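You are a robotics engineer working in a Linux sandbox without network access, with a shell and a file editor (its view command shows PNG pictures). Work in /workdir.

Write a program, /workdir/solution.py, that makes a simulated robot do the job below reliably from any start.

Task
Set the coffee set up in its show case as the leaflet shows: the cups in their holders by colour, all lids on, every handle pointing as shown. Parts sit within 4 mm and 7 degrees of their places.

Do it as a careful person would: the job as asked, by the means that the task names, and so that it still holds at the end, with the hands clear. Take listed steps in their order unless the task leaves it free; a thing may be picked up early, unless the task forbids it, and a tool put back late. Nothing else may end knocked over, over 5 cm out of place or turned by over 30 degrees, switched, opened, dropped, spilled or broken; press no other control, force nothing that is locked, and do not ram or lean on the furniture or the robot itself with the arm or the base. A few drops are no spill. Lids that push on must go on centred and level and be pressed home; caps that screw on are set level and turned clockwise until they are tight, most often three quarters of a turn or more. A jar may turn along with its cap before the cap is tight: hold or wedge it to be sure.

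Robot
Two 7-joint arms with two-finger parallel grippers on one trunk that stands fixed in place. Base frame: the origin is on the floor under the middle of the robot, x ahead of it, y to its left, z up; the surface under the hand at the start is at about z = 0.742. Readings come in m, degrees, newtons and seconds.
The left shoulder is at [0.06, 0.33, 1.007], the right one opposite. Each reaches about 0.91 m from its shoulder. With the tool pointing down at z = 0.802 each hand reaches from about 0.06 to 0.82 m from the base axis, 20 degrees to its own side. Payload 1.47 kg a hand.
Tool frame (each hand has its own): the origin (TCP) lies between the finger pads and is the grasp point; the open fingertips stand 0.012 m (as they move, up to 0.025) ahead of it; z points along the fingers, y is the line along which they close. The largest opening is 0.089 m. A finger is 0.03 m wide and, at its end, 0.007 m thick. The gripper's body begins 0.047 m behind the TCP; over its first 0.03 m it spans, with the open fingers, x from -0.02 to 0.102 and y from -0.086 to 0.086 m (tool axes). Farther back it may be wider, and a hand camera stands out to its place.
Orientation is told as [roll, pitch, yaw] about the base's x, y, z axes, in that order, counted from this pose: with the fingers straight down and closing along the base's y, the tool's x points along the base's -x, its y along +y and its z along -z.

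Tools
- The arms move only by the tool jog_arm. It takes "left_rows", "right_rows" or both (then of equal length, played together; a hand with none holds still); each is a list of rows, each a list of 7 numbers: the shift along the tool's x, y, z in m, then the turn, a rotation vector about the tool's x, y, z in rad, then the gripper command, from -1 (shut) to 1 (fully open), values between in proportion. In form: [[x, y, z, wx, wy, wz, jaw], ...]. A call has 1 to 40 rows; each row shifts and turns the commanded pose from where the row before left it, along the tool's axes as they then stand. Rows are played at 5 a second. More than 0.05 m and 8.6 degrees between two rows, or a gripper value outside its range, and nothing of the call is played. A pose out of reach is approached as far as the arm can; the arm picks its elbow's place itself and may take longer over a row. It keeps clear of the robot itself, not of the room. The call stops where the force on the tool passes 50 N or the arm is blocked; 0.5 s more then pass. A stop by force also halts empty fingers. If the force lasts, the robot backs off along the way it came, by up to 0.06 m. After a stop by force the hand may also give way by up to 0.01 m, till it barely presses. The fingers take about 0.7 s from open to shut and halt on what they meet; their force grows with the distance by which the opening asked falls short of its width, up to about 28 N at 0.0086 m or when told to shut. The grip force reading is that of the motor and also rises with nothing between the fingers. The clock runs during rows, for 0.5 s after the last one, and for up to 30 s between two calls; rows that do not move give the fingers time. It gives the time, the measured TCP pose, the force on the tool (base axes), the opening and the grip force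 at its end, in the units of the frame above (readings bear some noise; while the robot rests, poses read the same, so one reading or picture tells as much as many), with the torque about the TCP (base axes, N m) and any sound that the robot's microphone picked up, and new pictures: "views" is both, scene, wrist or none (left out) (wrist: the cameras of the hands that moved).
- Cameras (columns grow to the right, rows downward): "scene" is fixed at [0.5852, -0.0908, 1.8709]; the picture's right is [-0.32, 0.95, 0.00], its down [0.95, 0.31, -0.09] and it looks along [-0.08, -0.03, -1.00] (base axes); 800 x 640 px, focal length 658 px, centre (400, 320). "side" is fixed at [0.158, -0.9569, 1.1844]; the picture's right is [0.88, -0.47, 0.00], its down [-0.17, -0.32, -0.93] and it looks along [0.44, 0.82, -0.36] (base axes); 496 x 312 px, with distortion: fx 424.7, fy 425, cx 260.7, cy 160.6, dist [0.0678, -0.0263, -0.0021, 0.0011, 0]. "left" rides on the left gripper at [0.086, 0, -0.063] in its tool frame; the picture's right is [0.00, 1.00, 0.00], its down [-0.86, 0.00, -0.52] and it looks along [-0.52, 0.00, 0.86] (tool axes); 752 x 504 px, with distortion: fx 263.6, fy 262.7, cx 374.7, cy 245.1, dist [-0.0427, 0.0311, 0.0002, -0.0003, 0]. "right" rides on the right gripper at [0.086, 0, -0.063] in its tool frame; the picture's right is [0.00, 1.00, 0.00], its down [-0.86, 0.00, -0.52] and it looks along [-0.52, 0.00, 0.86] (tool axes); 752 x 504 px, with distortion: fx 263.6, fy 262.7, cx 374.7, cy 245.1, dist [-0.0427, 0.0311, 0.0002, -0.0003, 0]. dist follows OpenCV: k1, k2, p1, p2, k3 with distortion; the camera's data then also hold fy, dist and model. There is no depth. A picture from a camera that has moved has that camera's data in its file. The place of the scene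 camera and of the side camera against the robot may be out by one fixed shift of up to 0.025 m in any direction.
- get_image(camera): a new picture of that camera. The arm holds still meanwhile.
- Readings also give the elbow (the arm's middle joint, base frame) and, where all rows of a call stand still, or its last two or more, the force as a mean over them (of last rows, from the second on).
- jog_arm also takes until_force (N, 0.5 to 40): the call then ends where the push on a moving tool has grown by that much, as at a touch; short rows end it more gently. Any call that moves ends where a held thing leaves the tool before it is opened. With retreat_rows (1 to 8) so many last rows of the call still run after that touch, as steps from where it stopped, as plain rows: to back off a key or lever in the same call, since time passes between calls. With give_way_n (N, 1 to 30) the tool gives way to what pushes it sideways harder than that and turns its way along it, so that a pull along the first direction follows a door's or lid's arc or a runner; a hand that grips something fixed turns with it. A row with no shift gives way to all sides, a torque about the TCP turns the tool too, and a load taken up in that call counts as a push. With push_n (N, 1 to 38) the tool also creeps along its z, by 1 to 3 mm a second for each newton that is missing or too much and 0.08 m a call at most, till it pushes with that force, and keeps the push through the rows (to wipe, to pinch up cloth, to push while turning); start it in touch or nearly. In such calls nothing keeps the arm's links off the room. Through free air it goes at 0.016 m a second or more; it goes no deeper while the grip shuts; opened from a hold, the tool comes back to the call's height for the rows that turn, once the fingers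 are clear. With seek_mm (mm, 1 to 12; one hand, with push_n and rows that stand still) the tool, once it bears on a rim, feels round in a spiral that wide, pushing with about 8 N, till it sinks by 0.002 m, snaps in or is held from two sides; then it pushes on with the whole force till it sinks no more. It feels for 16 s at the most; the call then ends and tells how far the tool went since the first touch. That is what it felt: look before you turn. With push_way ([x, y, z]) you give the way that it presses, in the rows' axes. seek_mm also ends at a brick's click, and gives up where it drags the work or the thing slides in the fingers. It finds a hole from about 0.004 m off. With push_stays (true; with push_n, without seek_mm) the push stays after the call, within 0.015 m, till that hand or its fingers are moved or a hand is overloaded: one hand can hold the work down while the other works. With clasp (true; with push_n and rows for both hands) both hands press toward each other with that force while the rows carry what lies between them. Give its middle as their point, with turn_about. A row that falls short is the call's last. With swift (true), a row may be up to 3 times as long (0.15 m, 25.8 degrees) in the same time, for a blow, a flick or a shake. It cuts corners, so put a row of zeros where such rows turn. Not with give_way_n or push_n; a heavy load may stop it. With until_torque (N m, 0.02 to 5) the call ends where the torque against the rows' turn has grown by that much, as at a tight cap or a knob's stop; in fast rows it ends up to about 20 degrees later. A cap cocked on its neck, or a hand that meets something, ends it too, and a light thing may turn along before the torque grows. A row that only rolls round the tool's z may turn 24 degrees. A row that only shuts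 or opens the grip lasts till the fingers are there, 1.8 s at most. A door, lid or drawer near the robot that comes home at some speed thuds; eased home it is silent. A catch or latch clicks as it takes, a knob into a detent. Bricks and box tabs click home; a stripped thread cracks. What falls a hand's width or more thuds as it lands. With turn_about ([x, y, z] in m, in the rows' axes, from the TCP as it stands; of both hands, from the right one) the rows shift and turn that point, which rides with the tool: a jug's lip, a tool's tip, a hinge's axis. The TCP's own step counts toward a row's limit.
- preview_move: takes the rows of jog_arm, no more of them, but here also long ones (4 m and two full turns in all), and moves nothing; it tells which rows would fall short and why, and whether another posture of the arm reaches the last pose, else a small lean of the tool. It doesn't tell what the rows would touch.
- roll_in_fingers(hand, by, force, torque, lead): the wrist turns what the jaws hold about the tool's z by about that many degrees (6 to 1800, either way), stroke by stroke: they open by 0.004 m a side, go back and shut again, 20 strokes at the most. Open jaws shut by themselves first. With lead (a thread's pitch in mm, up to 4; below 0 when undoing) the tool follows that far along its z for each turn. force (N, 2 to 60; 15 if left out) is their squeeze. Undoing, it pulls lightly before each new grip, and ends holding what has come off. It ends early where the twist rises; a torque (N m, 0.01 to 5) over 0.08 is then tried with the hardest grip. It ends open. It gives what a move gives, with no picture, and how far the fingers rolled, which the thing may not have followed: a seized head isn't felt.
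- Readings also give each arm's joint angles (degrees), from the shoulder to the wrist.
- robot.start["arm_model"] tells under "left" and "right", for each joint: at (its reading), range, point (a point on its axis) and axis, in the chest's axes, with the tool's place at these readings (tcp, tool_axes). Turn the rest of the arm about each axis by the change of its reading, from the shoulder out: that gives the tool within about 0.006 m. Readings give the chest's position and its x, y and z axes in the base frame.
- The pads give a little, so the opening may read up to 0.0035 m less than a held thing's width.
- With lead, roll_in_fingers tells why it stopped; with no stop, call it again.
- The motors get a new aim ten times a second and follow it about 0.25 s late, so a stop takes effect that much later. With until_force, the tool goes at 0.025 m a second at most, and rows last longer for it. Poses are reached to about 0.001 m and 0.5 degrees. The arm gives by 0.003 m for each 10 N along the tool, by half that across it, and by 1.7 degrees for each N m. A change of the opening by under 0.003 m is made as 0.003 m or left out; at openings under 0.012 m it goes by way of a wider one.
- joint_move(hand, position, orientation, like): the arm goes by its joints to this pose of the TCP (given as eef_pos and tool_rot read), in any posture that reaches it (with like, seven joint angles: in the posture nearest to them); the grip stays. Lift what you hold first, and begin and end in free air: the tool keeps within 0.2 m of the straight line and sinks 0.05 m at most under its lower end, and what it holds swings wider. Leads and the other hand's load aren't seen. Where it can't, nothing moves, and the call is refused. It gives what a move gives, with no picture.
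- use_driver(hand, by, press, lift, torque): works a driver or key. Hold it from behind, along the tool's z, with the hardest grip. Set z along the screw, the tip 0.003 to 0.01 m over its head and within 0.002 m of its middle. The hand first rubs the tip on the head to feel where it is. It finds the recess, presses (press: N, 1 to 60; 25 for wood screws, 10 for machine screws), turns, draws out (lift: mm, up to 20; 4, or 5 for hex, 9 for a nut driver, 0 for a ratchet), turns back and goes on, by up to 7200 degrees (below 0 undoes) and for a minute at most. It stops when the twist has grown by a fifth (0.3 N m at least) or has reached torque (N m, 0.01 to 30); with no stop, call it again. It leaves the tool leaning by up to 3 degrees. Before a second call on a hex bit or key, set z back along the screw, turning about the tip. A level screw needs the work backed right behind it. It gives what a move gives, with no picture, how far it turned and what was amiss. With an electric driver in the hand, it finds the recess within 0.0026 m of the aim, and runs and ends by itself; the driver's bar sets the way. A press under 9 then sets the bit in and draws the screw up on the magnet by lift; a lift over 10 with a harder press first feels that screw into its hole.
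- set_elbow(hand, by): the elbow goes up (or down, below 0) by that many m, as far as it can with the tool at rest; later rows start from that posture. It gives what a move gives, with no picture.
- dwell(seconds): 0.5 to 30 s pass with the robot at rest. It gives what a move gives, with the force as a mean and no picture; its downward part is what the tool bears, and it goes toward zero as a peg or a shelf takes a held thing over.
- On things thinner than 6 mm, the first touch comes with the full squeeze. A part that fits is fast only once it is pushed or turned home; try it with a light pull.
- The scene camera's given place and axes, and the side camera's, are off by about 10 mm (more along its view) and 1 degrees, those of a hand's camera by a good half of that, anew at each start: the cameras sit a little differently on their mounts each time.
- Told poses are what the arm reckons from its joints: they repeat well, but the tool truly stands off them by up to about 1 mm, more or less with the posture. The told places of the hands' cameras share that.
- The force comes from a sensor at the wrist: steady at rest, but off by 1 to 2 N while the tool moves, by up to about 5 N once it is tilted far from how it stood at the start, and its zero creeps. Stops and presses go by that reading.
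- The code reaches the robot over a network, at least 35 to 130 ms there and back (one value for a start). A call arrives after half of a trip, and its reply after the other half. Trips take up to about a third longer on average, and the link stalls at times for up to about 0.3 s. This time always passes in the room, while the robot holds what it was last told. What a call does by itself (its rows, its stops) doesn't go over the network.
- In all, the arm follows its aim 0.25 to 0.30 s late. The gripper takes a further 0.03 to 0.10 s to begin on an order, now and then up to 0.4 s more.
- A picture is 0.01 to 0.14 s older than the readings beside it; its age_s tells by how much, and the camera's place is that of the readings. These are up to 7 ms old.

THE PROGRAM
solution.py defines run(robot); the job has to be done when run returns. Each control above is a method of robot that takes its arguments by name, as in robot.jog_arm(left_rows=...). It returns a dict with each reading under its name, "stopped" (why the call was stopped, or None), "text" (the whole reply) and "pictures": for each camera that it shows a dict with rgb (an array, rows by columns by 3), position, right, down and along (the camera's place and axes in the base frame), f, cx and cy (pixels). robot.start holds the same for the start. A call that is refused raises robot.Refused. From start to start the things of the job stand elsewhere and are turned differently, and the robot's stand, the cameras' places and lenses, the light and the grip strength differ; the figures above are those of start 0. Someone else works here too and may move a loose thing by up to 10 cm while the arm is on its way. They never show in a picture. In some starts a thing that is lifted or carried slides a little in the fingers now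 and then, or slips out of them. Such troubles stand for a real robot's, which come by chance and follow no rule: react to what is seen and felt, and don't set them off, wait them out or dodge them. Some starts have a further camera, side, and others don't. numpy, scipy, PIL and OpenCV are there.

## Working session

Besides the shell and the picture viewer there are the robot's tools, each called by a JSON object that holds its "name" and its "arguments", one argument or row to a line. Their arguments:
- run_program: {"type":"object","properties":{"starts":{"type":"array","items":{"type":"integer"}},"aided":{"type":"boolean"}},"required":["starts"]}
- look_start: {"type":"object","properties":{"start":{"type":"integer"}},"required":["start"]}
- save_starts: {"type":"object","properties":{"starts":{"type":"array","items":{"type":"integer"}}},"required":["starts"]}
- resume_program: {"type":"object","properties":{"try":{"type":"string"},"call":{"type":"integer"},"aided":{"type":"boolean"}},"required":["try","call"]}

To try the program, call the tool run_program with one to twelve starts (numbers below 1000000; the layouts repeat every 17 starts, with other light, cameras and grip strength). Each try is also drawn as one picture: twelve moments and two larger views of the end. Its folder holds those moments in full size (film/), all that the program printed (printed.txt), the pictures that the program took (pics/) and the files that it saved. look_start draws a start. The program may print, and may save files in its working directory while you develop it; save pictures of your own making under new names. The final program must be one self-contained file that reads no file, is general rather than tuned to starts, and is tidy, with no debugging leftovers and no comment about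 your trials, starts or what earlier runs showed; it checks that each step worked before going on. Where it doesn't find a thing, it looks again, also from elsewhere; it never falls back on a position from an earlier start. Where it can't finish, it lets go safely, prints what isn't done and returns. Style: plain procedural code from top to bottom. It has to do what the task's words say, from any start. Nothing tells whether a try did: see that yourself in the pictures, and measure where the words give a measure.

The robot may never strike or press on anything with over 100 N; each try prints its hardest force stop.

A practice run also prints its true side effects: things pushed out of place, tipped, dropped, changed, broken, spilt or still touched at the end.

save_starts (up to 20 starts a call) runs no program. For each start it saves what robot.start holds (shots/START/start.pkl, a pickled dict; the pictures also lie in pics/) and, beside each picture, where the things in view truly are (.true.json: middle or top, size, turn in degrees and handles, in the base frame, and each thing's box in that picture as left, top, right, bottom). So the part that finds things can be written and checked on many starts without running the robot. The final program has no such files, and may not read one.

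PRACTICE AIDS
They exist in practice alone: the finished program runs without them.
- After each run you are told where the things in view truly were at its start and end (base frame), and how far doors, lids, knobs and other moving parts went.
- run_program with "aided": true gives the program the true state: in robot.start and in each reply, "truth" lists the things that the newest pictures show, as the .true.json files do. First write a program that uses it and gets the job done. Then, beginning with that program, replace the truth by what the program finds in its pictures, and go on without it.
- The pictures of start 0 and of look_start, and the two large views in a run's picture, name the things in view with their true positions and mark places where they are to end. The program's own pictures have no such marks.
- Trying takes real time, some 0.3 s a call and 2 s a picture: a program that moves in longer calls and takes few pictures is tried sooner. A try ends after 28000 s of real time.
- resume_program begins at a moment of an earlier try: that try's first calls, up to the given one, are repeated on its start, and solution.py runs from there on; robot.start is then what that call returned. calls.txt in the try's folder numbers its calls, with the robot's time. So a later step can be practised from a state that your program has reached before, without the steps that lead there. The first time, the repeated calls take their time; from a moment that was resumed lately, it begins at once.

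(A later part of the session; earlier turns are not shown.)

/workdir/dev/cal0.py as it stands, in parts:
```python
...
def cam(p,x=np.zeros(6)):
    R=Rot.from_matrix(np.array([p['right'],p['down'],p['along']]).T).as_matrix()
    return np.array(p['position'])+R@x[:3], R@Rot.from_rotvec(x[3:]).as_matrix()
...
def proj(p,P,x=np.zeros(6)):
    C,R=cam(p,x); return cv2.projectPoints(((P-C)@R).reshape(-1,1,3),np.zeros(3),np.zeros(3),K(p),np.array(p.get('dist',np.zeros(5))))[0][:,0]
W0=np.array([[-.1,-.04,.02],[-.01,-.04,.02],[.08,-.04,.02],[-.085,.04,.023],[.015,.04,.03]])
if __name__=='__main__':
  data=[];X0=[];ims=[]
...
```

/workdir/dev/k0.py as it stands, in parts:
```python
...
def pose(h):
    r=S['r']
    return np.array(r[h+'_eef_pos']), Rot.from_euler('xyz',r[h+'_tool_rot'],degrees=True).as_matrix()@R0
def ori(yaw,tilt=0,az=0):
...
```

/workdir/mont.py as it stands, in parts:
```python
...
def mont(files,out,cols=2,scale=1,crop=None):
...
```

View /workdir/v/a.jpg

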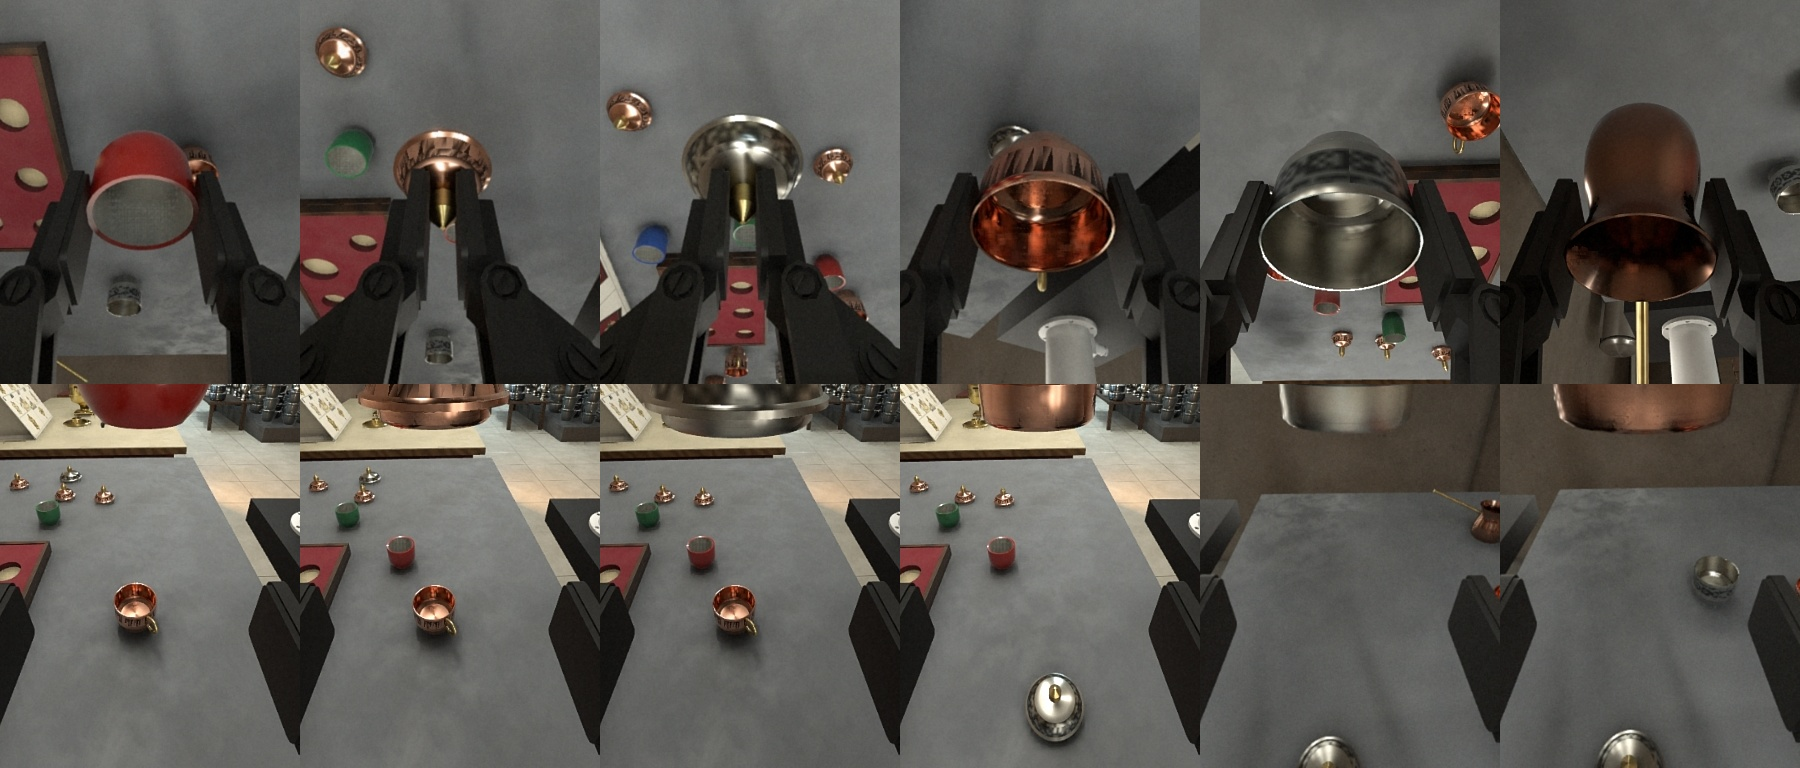

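```bash
cd /workdir; cat > dev/prof.py <<'E'
from cal0 import *
log,T=pickle.load(open('runs/004_start0/log.pkl','rb')); L={e['tag']:e for e in log}
cal={'right':np.r_[np.array([-.3,-2.24,4.2])*1e-3,np.radians([.02,.44,-.08])],'left':np.r_[np.array([.94,-4.77,6.17])*1e-3,np.radians([-.33,.14,.37])]}
Z={'cup':.0513,'lid':.0478,'blid':.0478,'holder':.046,'bowl':.047,'pot':.062}
def rect(tag,xr,zr,k,z,step=5):
    e=L[tag]; h='left' if e['h']=='right' else 'right'; p=np.array(e['r'][h+'_eef_pos'])
    X,Zz=np.meshgrid(np.arange(xr[0]*k,xr[1]*k)/k,np.arange(zr[1]*k,zr[0]*k,-1)/k)
    P=p+np.stack([X,0*X,Zz],-1).reshape(-1,3)*1e-3-[0,0,z]
    uv=proj(e['pic'],P,cal[e['h']]).reshape(*X.shape,2).astype(np.float32)
    im=cv2.remap(e['pic']['rgb'][...,::-1],uv,None,cv2.INTER_CUBIC)
    im=(255*(im/255.)**.6).astype(np.uint8); ov=im.copy()
    for x in range(xr[0],xr[1],step):
        cv2.line(ov,((x-xr[0])*k,0),((x-xr[0])*k,2000),(255,255,0),1)
        if x%(2*step)==0: cv2.putText(im,str(x),((x-xr[0])*k+2,im.shape[0]-4),0,.45,(0,255,255),1)
    for x in range(zr[0],zr[1],step):
        cv2.line(ov,(0,(zr[1]-x)*k),(3000,(zr[1]-x)*k),(255,255,0),1)
        if x%(2*step)==0: cv2.putText(im,str(x),(0,(zr[1]-x)*k-2),0,.45,(0,255,255),1)
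    return cv2.addWeighted(im,.75,ov,.25,0)
if __name__=='__main__':
    mont([rect(n+'_side',(-40,40),(-5,50),8,Z[n]) for n in ('cup','lid','blid')]+[rect('lid_side2',(-40,40),(-5,50),8,Z['lid']),rect('holder_side2',(-50,30),(-5,50),8,Z['holder']),rect('bowl_side2',(-40,40),(-5,50),8,Z['bowl'])],'v/a.jpg',3)
    mont([rect('pot_side2',(-125,40),(-5,100),5,Z['pot']),np.hstack([rect('holder_g',(-90,90),(-30,140),3,0,10),rect('holder_side2',(-40,110),(-30,140),3,0,10)])],'v/b.jpg',2)
E
python3 dev/prof.py
```

```text
(no output)
```

View /workdir/v/a.jpg

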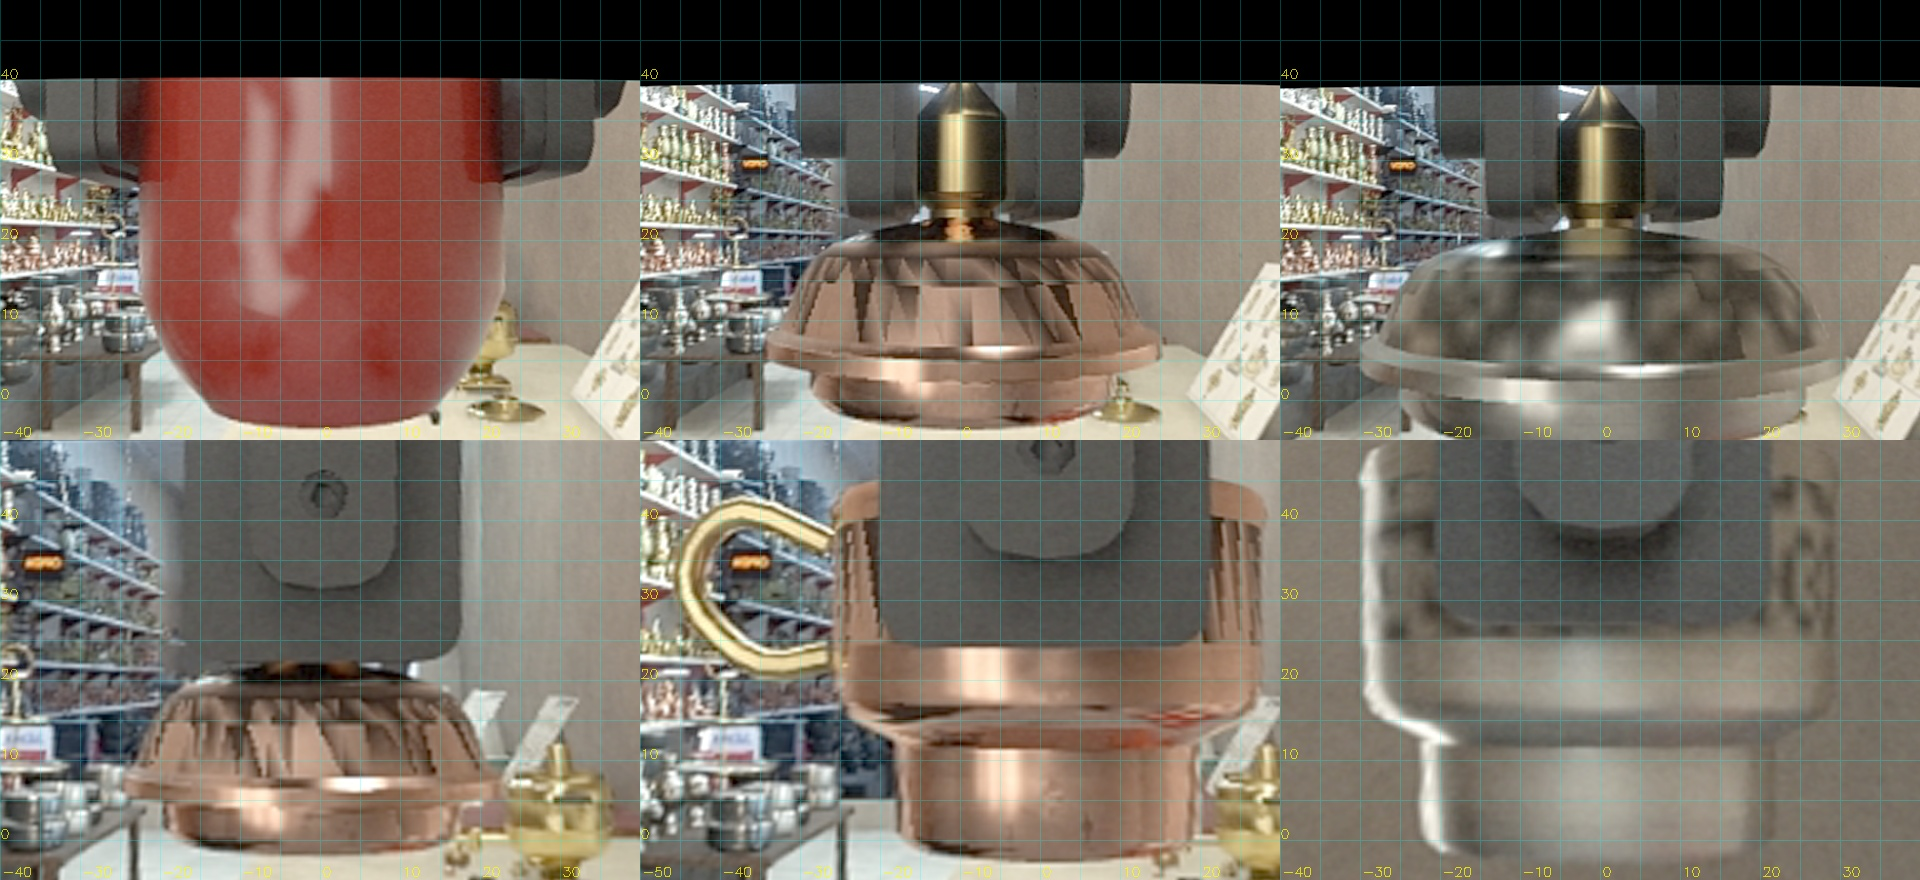

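View /workdir/v/b.jpg

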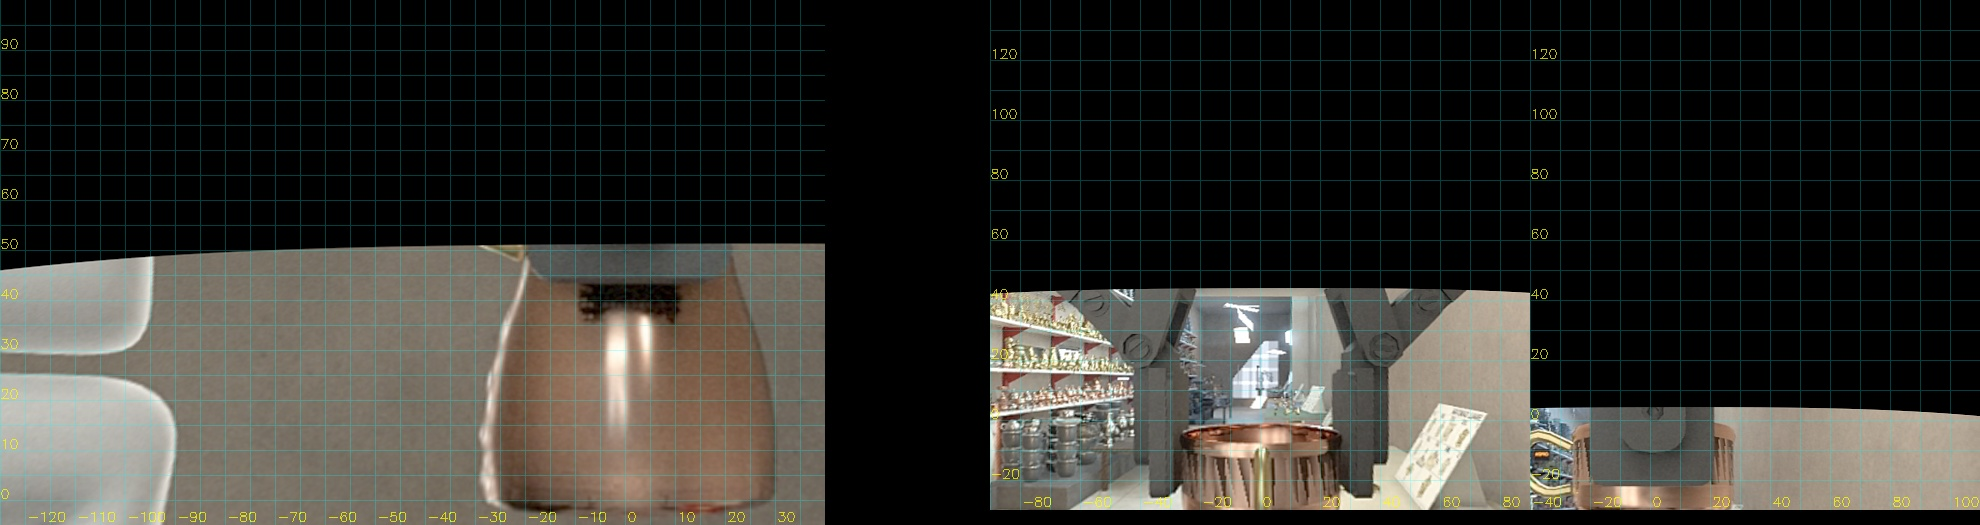

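```bash
cd /workdir; python3 - <<'E'
import pickle
log,T=pickle.load(open('runs/004_start0/log.pkl','rb'))
for e in log:
    r=e['r']; h='right' if e['tag'].split('_')[0] in('cup','lid','blid','holder') else 'left'
    p=r[h+'_eef_pos']
    t=min(r['truth'],key=lambda t:sum((a-b)**2 for a,b in zip(t['centre'],p))) if r.get('truth') else None
    print(e['tag'],r['t'],r[h+'_opening'],r[h+'_grasp_force'],r[h+'_force'],t and ([round((a-b)*1e3,1) for a,b in zip(t['centre'],p)],t['tilt'],t['yaw']))
E
```

```text
cup_pre 11.1 0.0887 0.0 [-0.1, 0.0, -0.2] ([0.3, 0.1, -91.3], 0, -170.0)
cup_grip 15.3 0.0443 28.0 [-0.2, 0.0, -0.2] ([0.1, -0.6, -31.4], 0, -169.0)
cup_up 18.2 0.0443 27.7 [-0.2, 0.1, -0.4] ([-0.1, -0.7, -31.3], 1, -169.0)
cup_side 23.8 0.0443 27.6 [-0.1, 0.0, -0.3] ([0.4, -0.6, -31.8], 1, -169.0)
cup_g 27.4 0.0443 27.9 [0.1, 0.1, -0.3] ([0.2, -0.5, -31.6], 1, -169.0)
cup_side2 33.7 0.0443 27.8 [0.0, 0.1, -0.2] ([0.2, 0.4, -31.5], 0, -79.0)
lid_pre 49.2 0.0887 0.1 [0.2, 0.3, 0.2] ([1.0, 0.8, -87.7], 0, 152.0)
lid_grip 53.1 0.0124 28.5 [0.0, 0.0, 0.2] ([0.1, 0.8, -27.3], 0, 152.0)
lid_up 56.0 0.0124 28.2 [0.1, 0.3, -0.3] ([0.1, 1.6, -27.3], 0, 153.0)
lid_side 62.1 0.0124 27.8 [0.1, 0.2, -0.1] ([-0.2, 0.7, -26.9], 0, 156.0)
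lid_g 65.6 0.0124 27.5 [0.0, 0.0, -0.3] ([-0.1, 0.9, -26.7], 0, 156.0)
lid_side2 71.9 0.0124 28.0 [0.1, 0.1, -0.2] ([-1.7, 0.0, -27.1], 0, -114.0)
blid_pre 87.4 0.0883 0.1 [0.1, 0.1, 0.3] ([-0.3, 0.0, -87.6], 0, 17.0)
blid_grip 91.3 0.0121 27.8 [0.4, 0.1, 0.4] ([-0.5, -0.7, -27.9], 0, 17.0)
blid_up 94.3 0.0121 28.2 [0.4, 0.1, -0.2] ([-0.1, -0.7, -28.1], 0, 17.0)
blid_side 99.9 0.0121 28.3 [0.4, 0.0, 0.0] ([-0.2, -0.9, -28.3], 0, 17.0)
blid_g 103.4 0.0121 28.2 [0.4, 0.1, -0.2] ([-0.2, -0.9, -28.3], 0, 17.0)
blid_side2 108.1 0.0 21.0 [0.3, 0.3, 0.2] ([-10.4, -29.0, -318.6], 0, 77.0)
holder_pre 123.0 0.0887 0.0 [0.2, 0.1, 0.4] ([-7.3, 9.5, -84.2], 0, 124.0)
holder_grip 127.2 0.0539 27.7 [0.4, 0.0, 0.2] ([-5.0, 7.3, -23.4], 0, 124.0)
holder_up 130.1 0.0539 27.6 [0.3, 0.1, -0.3] ([-4.9, 7.8, -23.2], 0, 124.0)
holder_side 135.3 0.0539 28.3 [0.1, 0.2, -0.4] ([-0.3, 9.7, -23.9], 0, 90.0)
holder_g 138.8 0.0539 27.9 [0.0, 0.3, -0.3] ([-0.3, 9.7, -23.9], 0, 90.0)
holder_side2 144.3 0.0539 27.7 [0.2, 0.3, -0.3] ([-10.2, 0.0, -24.1], 0, 179.0)
bowl_pre 167.7 0.0887 0.0 [-0.1, 0.2, -0.2] ([0.2, -0.3, -83.4], 0, 39.0)
bowl_grip 171.9 0.058 28.0 [0.3, 0.7, -0.3] ([-0.6, 0.4, -24.1], 0, 39.0)
bowl_up 174.8 0.058 27.8 [0.2, 0.4, -0.7] ([-0.2, 0.0, -24.4], 0, 39.0)
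bowl_side 180.0 0.058 27.6 [0.1, 0.2, -0.5] ([0.0, 0.9, -24.6], 0, 39.0)
bowl_g 183.5 0.058 28.1 [0.0, 0.1, -0.6] ([-0.1, 0.9, -24.6], 0, 39.0)
bowl_side2 189.2 0.058 27.5 [0.3, 0.3, -0.6] ([-0.8, 0.2, -23.6], 0, -51.0)
pot_pre 205.4 0.0887 0.1 [0.1, 0.3, 0.0] ([-42.4, 7.5, -77.9], 0, 170.0)
pot_grip 209.7 0.0515 28.1 [0.0, 0.1, 0.0] ([-43.4, 8.5, -16.7], 0, 170.0)
pot_up 212.7 0.0515 27.8 [0.0, 0.0, -1.2] ([-43.2, 7.9, -16.4], 0, 170.0)
pot_side 219.7 0.0515 27.6 [0.0, 0.4, -1.4] ([0.1, -42.7, -16.1], 0, -90.0)
pot_g 223.2 0.0515 27.6 [0.1, 0.3, -1.4] ([0.2, -42.5, -16.1], 0, -90.0)
pot_side2 228.7 0.0515 28.2 [0.1, 0.3, -1.4] ([-43.0, -0.2, -16.3], 1, -180.0)
```

```bash
cd /workdir; mkdir -p src; cat > src/a_model.py <<'E'
"""Sets the coffee set up in its show case, in the order of the leaflet.

The empty case serves to calibrate the cameras. Parts are found by matching their outlines and
colours, first in the scene camera, then from close by with a hand camera. Each part is looked at
before it is taken, while it is held and after it is set down. Poses are 4 x 4 matrices; a part's
own frame has its origin under its foot, z along its axis and x toward its handle.
"""
import cv2
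import numpy as np
from scipy.ndimage import map_coordinates
from scipy.optimize import least_squares
from scipy.spatial import cKDTree
from scipy.spatial.transform import Rotation

MM = 0.001
UP = np.array([0.0, 0.0, 1.0])
HANDS = ("right", "left")

# ---------------------------------------------------------------- the set (sizes in mm)
# profile: (radius, height) from the middle of the foot to the middle of the top; rim: the corner
# that shows as an edge all round; top: the colour from that corner of the profile on;
# grip: the height and width at which the part is held, and how far the fingertips reach past there.
CUP = dict(profile=[(0, 0), (13.5, 0), (18.5, 6), (21.5, 13), (22.5, 20), (22.5, 40), (20, 40), (0, 40)],
           rim=5, top=(6, "grey"), grip=(37, 44.5, 6.5))
KNOB = [(3, 22), (3, 24), (5, 25), (5, 33.5), (0.5, 40), (0, 40)]
PARTS = {
    "pot": dict(profile=[(0, 0), (26.5, 0), (28.5, 2), (28.7, 12), (28, 22), (25, 37), (21.5, 50), (22, 57),
                         (26, 66), (0, 66)],
                rim=8, colour="copper", top=(8, "copper"), grip=(65, 51.5, 23),
                handle=[(23, 50), (116, 88.5)], wire=2.2),
    "bowl": dict(profile=[(0, 0), (20, 0), (21.5, 2), (21.5, 12), (27, 15), (28.5, 18), (28.7, 43), (29.5, 45.5),
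                          (0, 45.5)],
                 rim=7, colour="grey", top=(7, "grey"), grip=(44, 58, 19)),
    "bowl lid": dict(profile=[(0, 0), (23, 0), (25, 2), (25, 4.9), (29.5, 5), (29.5, 7), (27.5, 7.5), (25, 13),
                              (19.5, 18.5)] + KNOB,
                     rim=5, colour="grey", top=(9, "brass"), grip=(30, 12.3, 6.5)),
    "holder": dict(profile=[(0, 0), (17, 0), (18.5, 2), (18.5, 12), (24, 15), (25.7, 18), (26.2, 41), (27, 43.5),
                            (0, 43.5)],
                   rim=7, colour="copper", top=(7, "copper"), grip=(42, 54, 19),
                   handle=[(27, 23), (36, 22), (42.5, 26), (45.7, 33), (43, 39.5), (37, 40.5), (27, 37)], wire=1.8),
    "blue cup": dict(CUP, colour="blue"),
    "red cup": dict(CUP, colour="red"),
    "green cup": dict(CUP, colour="green"),
    "cup lid": dict(profile=[(0, 0), (16.5, 0), (18.3, 2), (18.3, 4.9), (24, 5), (24, 7), (22.3, 7.5), (20.5, 13),
                             (16.5, 18.5)] + KNOB,
                    rim=5, colour="copper", top=(9, "brass"), grip=(30, 12.3, 6.5)),
}

# The case's frame lies on the table under its middle, x the way that all handles are to point.
CASE_HALF = np.array([150, 88]) * MM
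CASE_TOP, VELVET, WELL_FLOOR = 25 * MM, 23 * MM, 13 * MM
WELLS = np.array([(15, 40, 29.8), (-85, 40, 22.8), (-100, -42, 19.8), (-10, -42, 19.8), (80, -42, 19.8)]) * MM

# The leaflet's steps: the part, its well, the height of its foot, the step whose part carries it.
STEPS = [("pot", 0, 13, None), ("bowl", 1, 13, None), ("bowl lid", 1, 54, 1),
         ("holder", 2, 13, None), ("holder", 3, 13, None), ("holder", 4, 13, None),
         ("blue cup", 2, 29, 3), ("red cup", 3, 29, 4), ("green cup", 4, 29, 5),
         ("cup lid", 2, 64, 6), ("cup lid", 3, 64, 7), ("cup lid", 4, 64, 8)]


# ---------------------------------------------------------------- geometry
def norm(v):
    return np.linalg.norm(v, axis=-1)


def unit(v):
    return v / (norm(v)[..., None] + 1e-12)


def dot(a, b):
    return (a * b).sum(-1)


def frame(position=(0, 0, 0), turn=(0, 0, 0)):
    pose = np.eye(4)
    pose[:3, :3] = Rotation.from_rotvec(turn).as_matrix()
    pose[:3, 3] = position
    return pose


def upright(position, yaw=0.0):
    return frame(position, (0, 0, yaw))


def nudged(pose, shift, turn=(0, 0, 0)):
    """The pose shifted, and turned about its own origin, both in base axes."""
    new = frame(pose[:3, 3] + shift, turn)
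    new[:3, :3] = new[:3, :3] @ pose[:3, :3]
    return new


def to_base(pose, points):
    return points @ pose[:3, :3].T + pose[:3, 3]


def to_local(pose, points):
    return (points - pose[:3, 3]) @ pose[:3, :3]


def yaw_of(pose):
    return np.arctan2(pose[1, 0], pose[0, 0])


def tilt_of(pose):
    return np.degrees(np.arccos(np.clip(pose[2, 2], -1, 1)))


def wrap(angle):
    return (angle + np.pi) % (2 * np.pi) - np.pi


def grid(*axes):
    return np.stack(np.meshgrid(*axes, indexing="ij"), -1).reshape(-1, len(axes)).astype(float)


def polar(radius, angle, height):
    return np.stack(np.broadcast_arrays(radius * np.cos(angle), radius * np.sin(angle), height), -1)


def ring_angles(radius, spacing):
    count = max(3, int(2 * np.pi * radius / spacing))
    return np.arange(count) * 2 * np.pi / count


def along(line, spacing):
    """Even samples of a polyline: their places, directions and segment numbers."""
    counts = np.ceil(norm(np.diff(line, axis=0)) / spacing).astype(int)
    segment = np.repeat(np.arange(len(counts)), counts)
    share = np.concatenate([(np.arange(n) + 0.5) / n for n in counts])
    step = line[segment + 1] - line[segment]
    return line[segment] + share[:, None] * step, unit(step), segment


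def build_shape(part):
    """Samples a part's corners, flanks, skin and handle, in m."""
    profile = np.array(part["profile"]) * MM
    normal = unit(np.diff(profile, axis=0))[:, ::-1] * (1, -1)
    corners = []
    for i in range(1, len(profile) - 1):
        a = ring_angles(profile[i, 0], 3 * MM)
        corners.append((polar(profile[i, 0], a, profile[i, 1]), polar(1, a + np.pi / 2, 0),
                        polar(normal[i - 1, 0], a, normal[i - 1, 1]), polar(normal[i, 0], a, normal[i, 1]),
                        np.full(len(a), i == part["rim"])))
    skin = []
    for (radius, height), _, i in zip(*along(profile, 5 * MM)):
        a = ring_angles(radius, 6 * MM)
        colour = part["top"][1] if i >= part["top"][0] else part["colour"]
        skin.append((polar(radius, a, height), polar(normal[i, 0], a, normal[i, 1]), np.full(len(a), colour)))
    shape = dict(profile=profile, radius=profile[:, 0].max(), height=profile[-1, 1],
                 grip=np.array(part["grip"]) * MM, flanks=along(profile, 3 * MM)[:2], wire=part.get("wire", 0) * MM,
                 corners=[np.concatenate(c) for c in zip(*corners)], skin=[np.concatenate(c) for c in zip(*skin)],
                 handle=(np.zeros((0, 3)), np.zeros((0, 3))))
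    if shape["wire"]:
        shape["handle"] = along(np.array([(r, 0, z) for r, z in part["handle"]]) * MM, 4 * MM)[:2]
    shape["cloud"] = np.vstack([shape["corners"][0][::2], shape["skin"][0][::2], shape["handle"][0]])
    return shape


SHAPES = {kind: build_shape(part) for kind, part in PARTS.items()}


def cloud_of(thing):
    return to_base(thing["pose"], SHAPES[thing["kind"]]["cloud"])


def middle_of(thing):
    return to_base(thing["pose"], UP * SHAPES[thing["kind"]]["height"] / 2)


def inside(shape, points, depth):
    """Which points, in the part's frame, lie that deep within its body."""
    radius, height = shape["profile"][1:-1].T
    return norm(points[..., :2]) < np.interp(points[..., 2], height, radius, left=0, right=0) - depth


def in_sight(shape, points, eye):
    ray = points[:, None] + unit(eye - points)[:, None] * np.linspace(2 * MM, 60 * MM, 16)[:, None]
    return ~inside(shape, ray, 0.3 * MM).any(1)


def part_outline(shape, eye):
    """The edges that a part shows to an eye, as points and directions in the part's frame."""
    points, ways, below, above, rim = shape["corners"]
    edge = rim | ((dot(eye - points, below) > 0) != (dot(eye - points, above) > 0))
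    points, ways = [points[edge]], [ways[edge]]
    (radius, height), (outward, upward) = (a.T for a in shape["flanks"])
    cosine = (radius + outward / (upward + 1e-9) * (eye[2] - height)) / (norm(eye[:2]) + 1e-9)
    grazed = abs(cosine) < 1
    wire, wire_way = shape["handle"]
    for side in (-1, 1):
        a = np.arctan2(eye[1], eye[0]) + side * np.arccos(cosine[grazed])
        points += [polar(radius[grazed], a, height[grazed]),
                   wire + side * shape["wire"] * unit(np.cross(wire_way, eye - wire))]
        ways += [polar(outward[grazed], a, upward[grazed]), wire_way]
    points, ways = np.vstack(points), np.vstack(ways)
    seen = in_sight(shape, points, eye)
    return points[seen], ways[seen]


def case_outline(eye):
    """The edges of what an eye sees of the wells' pale floors, in the case's frame."""
    points, ways = [], []
    for x, y, radius in WELLS:
        a = ring_angles(radius, 4 * MM)
        for height, other in ((VELVET, WELL_FLOOR), (WELL_FLOOR, VELVET)):
            ring = polar(radius, a, height) + (x, y, 0)
            through = ring + (eye - ring) * (other - height) / (eye[2] - height)
            seen = norm(through[:, :2] - (x, y)) < radius
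            points.append(ring[seen])
            ways.append(polar(1, a + np.pi / 2, 0)[seen])
    return np.vstack(points), np.vstack(ways)


E
cat > dev/ov0.py <<'E'
exec(open('src/a_model.py').read())
import prof
from cal0 import proj,cam,mont
d=lambda a:np.array([np.cos(np.radians(a)),np.sin(np.radians(a)),0])
ims=[]
for n,k,p,y in [('cup','red cup',(.489,-.242),0),('lid','cup lid',(.515,-.452),0),('blid','bowl lid',(.624,-.573),0),('holder','holder',(.426,-.118),124),('bowl','bowl',(.519,.16),0),('pot','pot',(.661,.329),170)]:
    P=upright(np.array([*p,.742])-{'holder':.0103,'pot':.0438}.get(k,0)*d(y),np.radians(y))
    e=prof.L[n+'_pre']; c=prof.cal[e['h']]
    pts,_=part_outline(SHAPES[k],to_local(P,cam(e['pic'],c)[0])); uv=proj(e['pic'],to_base(P,pts),c)
    im=cv2.resize(e['pic']['rgb'][150:350,290:460,::-1],None,fx=3,fy=3,interpolation=cv2.INTER_CUBIC)
    for q in (uv-(290,150)+.5)*3-.5: cv2.circle(im,tuple(np.round(q).astype(int)),1,(0,255,0),-1)
    ims.append(im)
ims.append(prof.rect('pot_g',(-40,40),(0,100),6,.062))
e=prof.L['bowl_pre']; c=prof.cal[e['h']]
pts,_=part_outline(SHAPES[k],to_local(P,cam(e['pic'],c)[0])); uv=proj(e['pic'],to_base(P,pts),c)
e=prof.L['bowl_up']; c=prof.cal[e['h']]
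pts,_=part_outline(SHAPES[k],to_local(P,cam(e['pic'],c)[0])); uv=proj(e['pic'],to_base(P,pts),c)
o=np.maximum(uv.min(0).astype(int)-15,0)
im=cv2.resize(e['pic']['rgb'][o[1]:o[1]+200,o[0]:o[0]+170,::-1],None,fx=3,fy=3,interpolation=cv2.INTER_CUBIC)
for q in (uv-o+.5)*3-.5: cv2.circle(im,tuple(np.round(q).astype(int)),1,(0,255,0),-1)
ims.append(im)
mont(ims,'v/a.jpg',4,.9)
E
python3 dev/ov0.py
```

```text
(no output)
```

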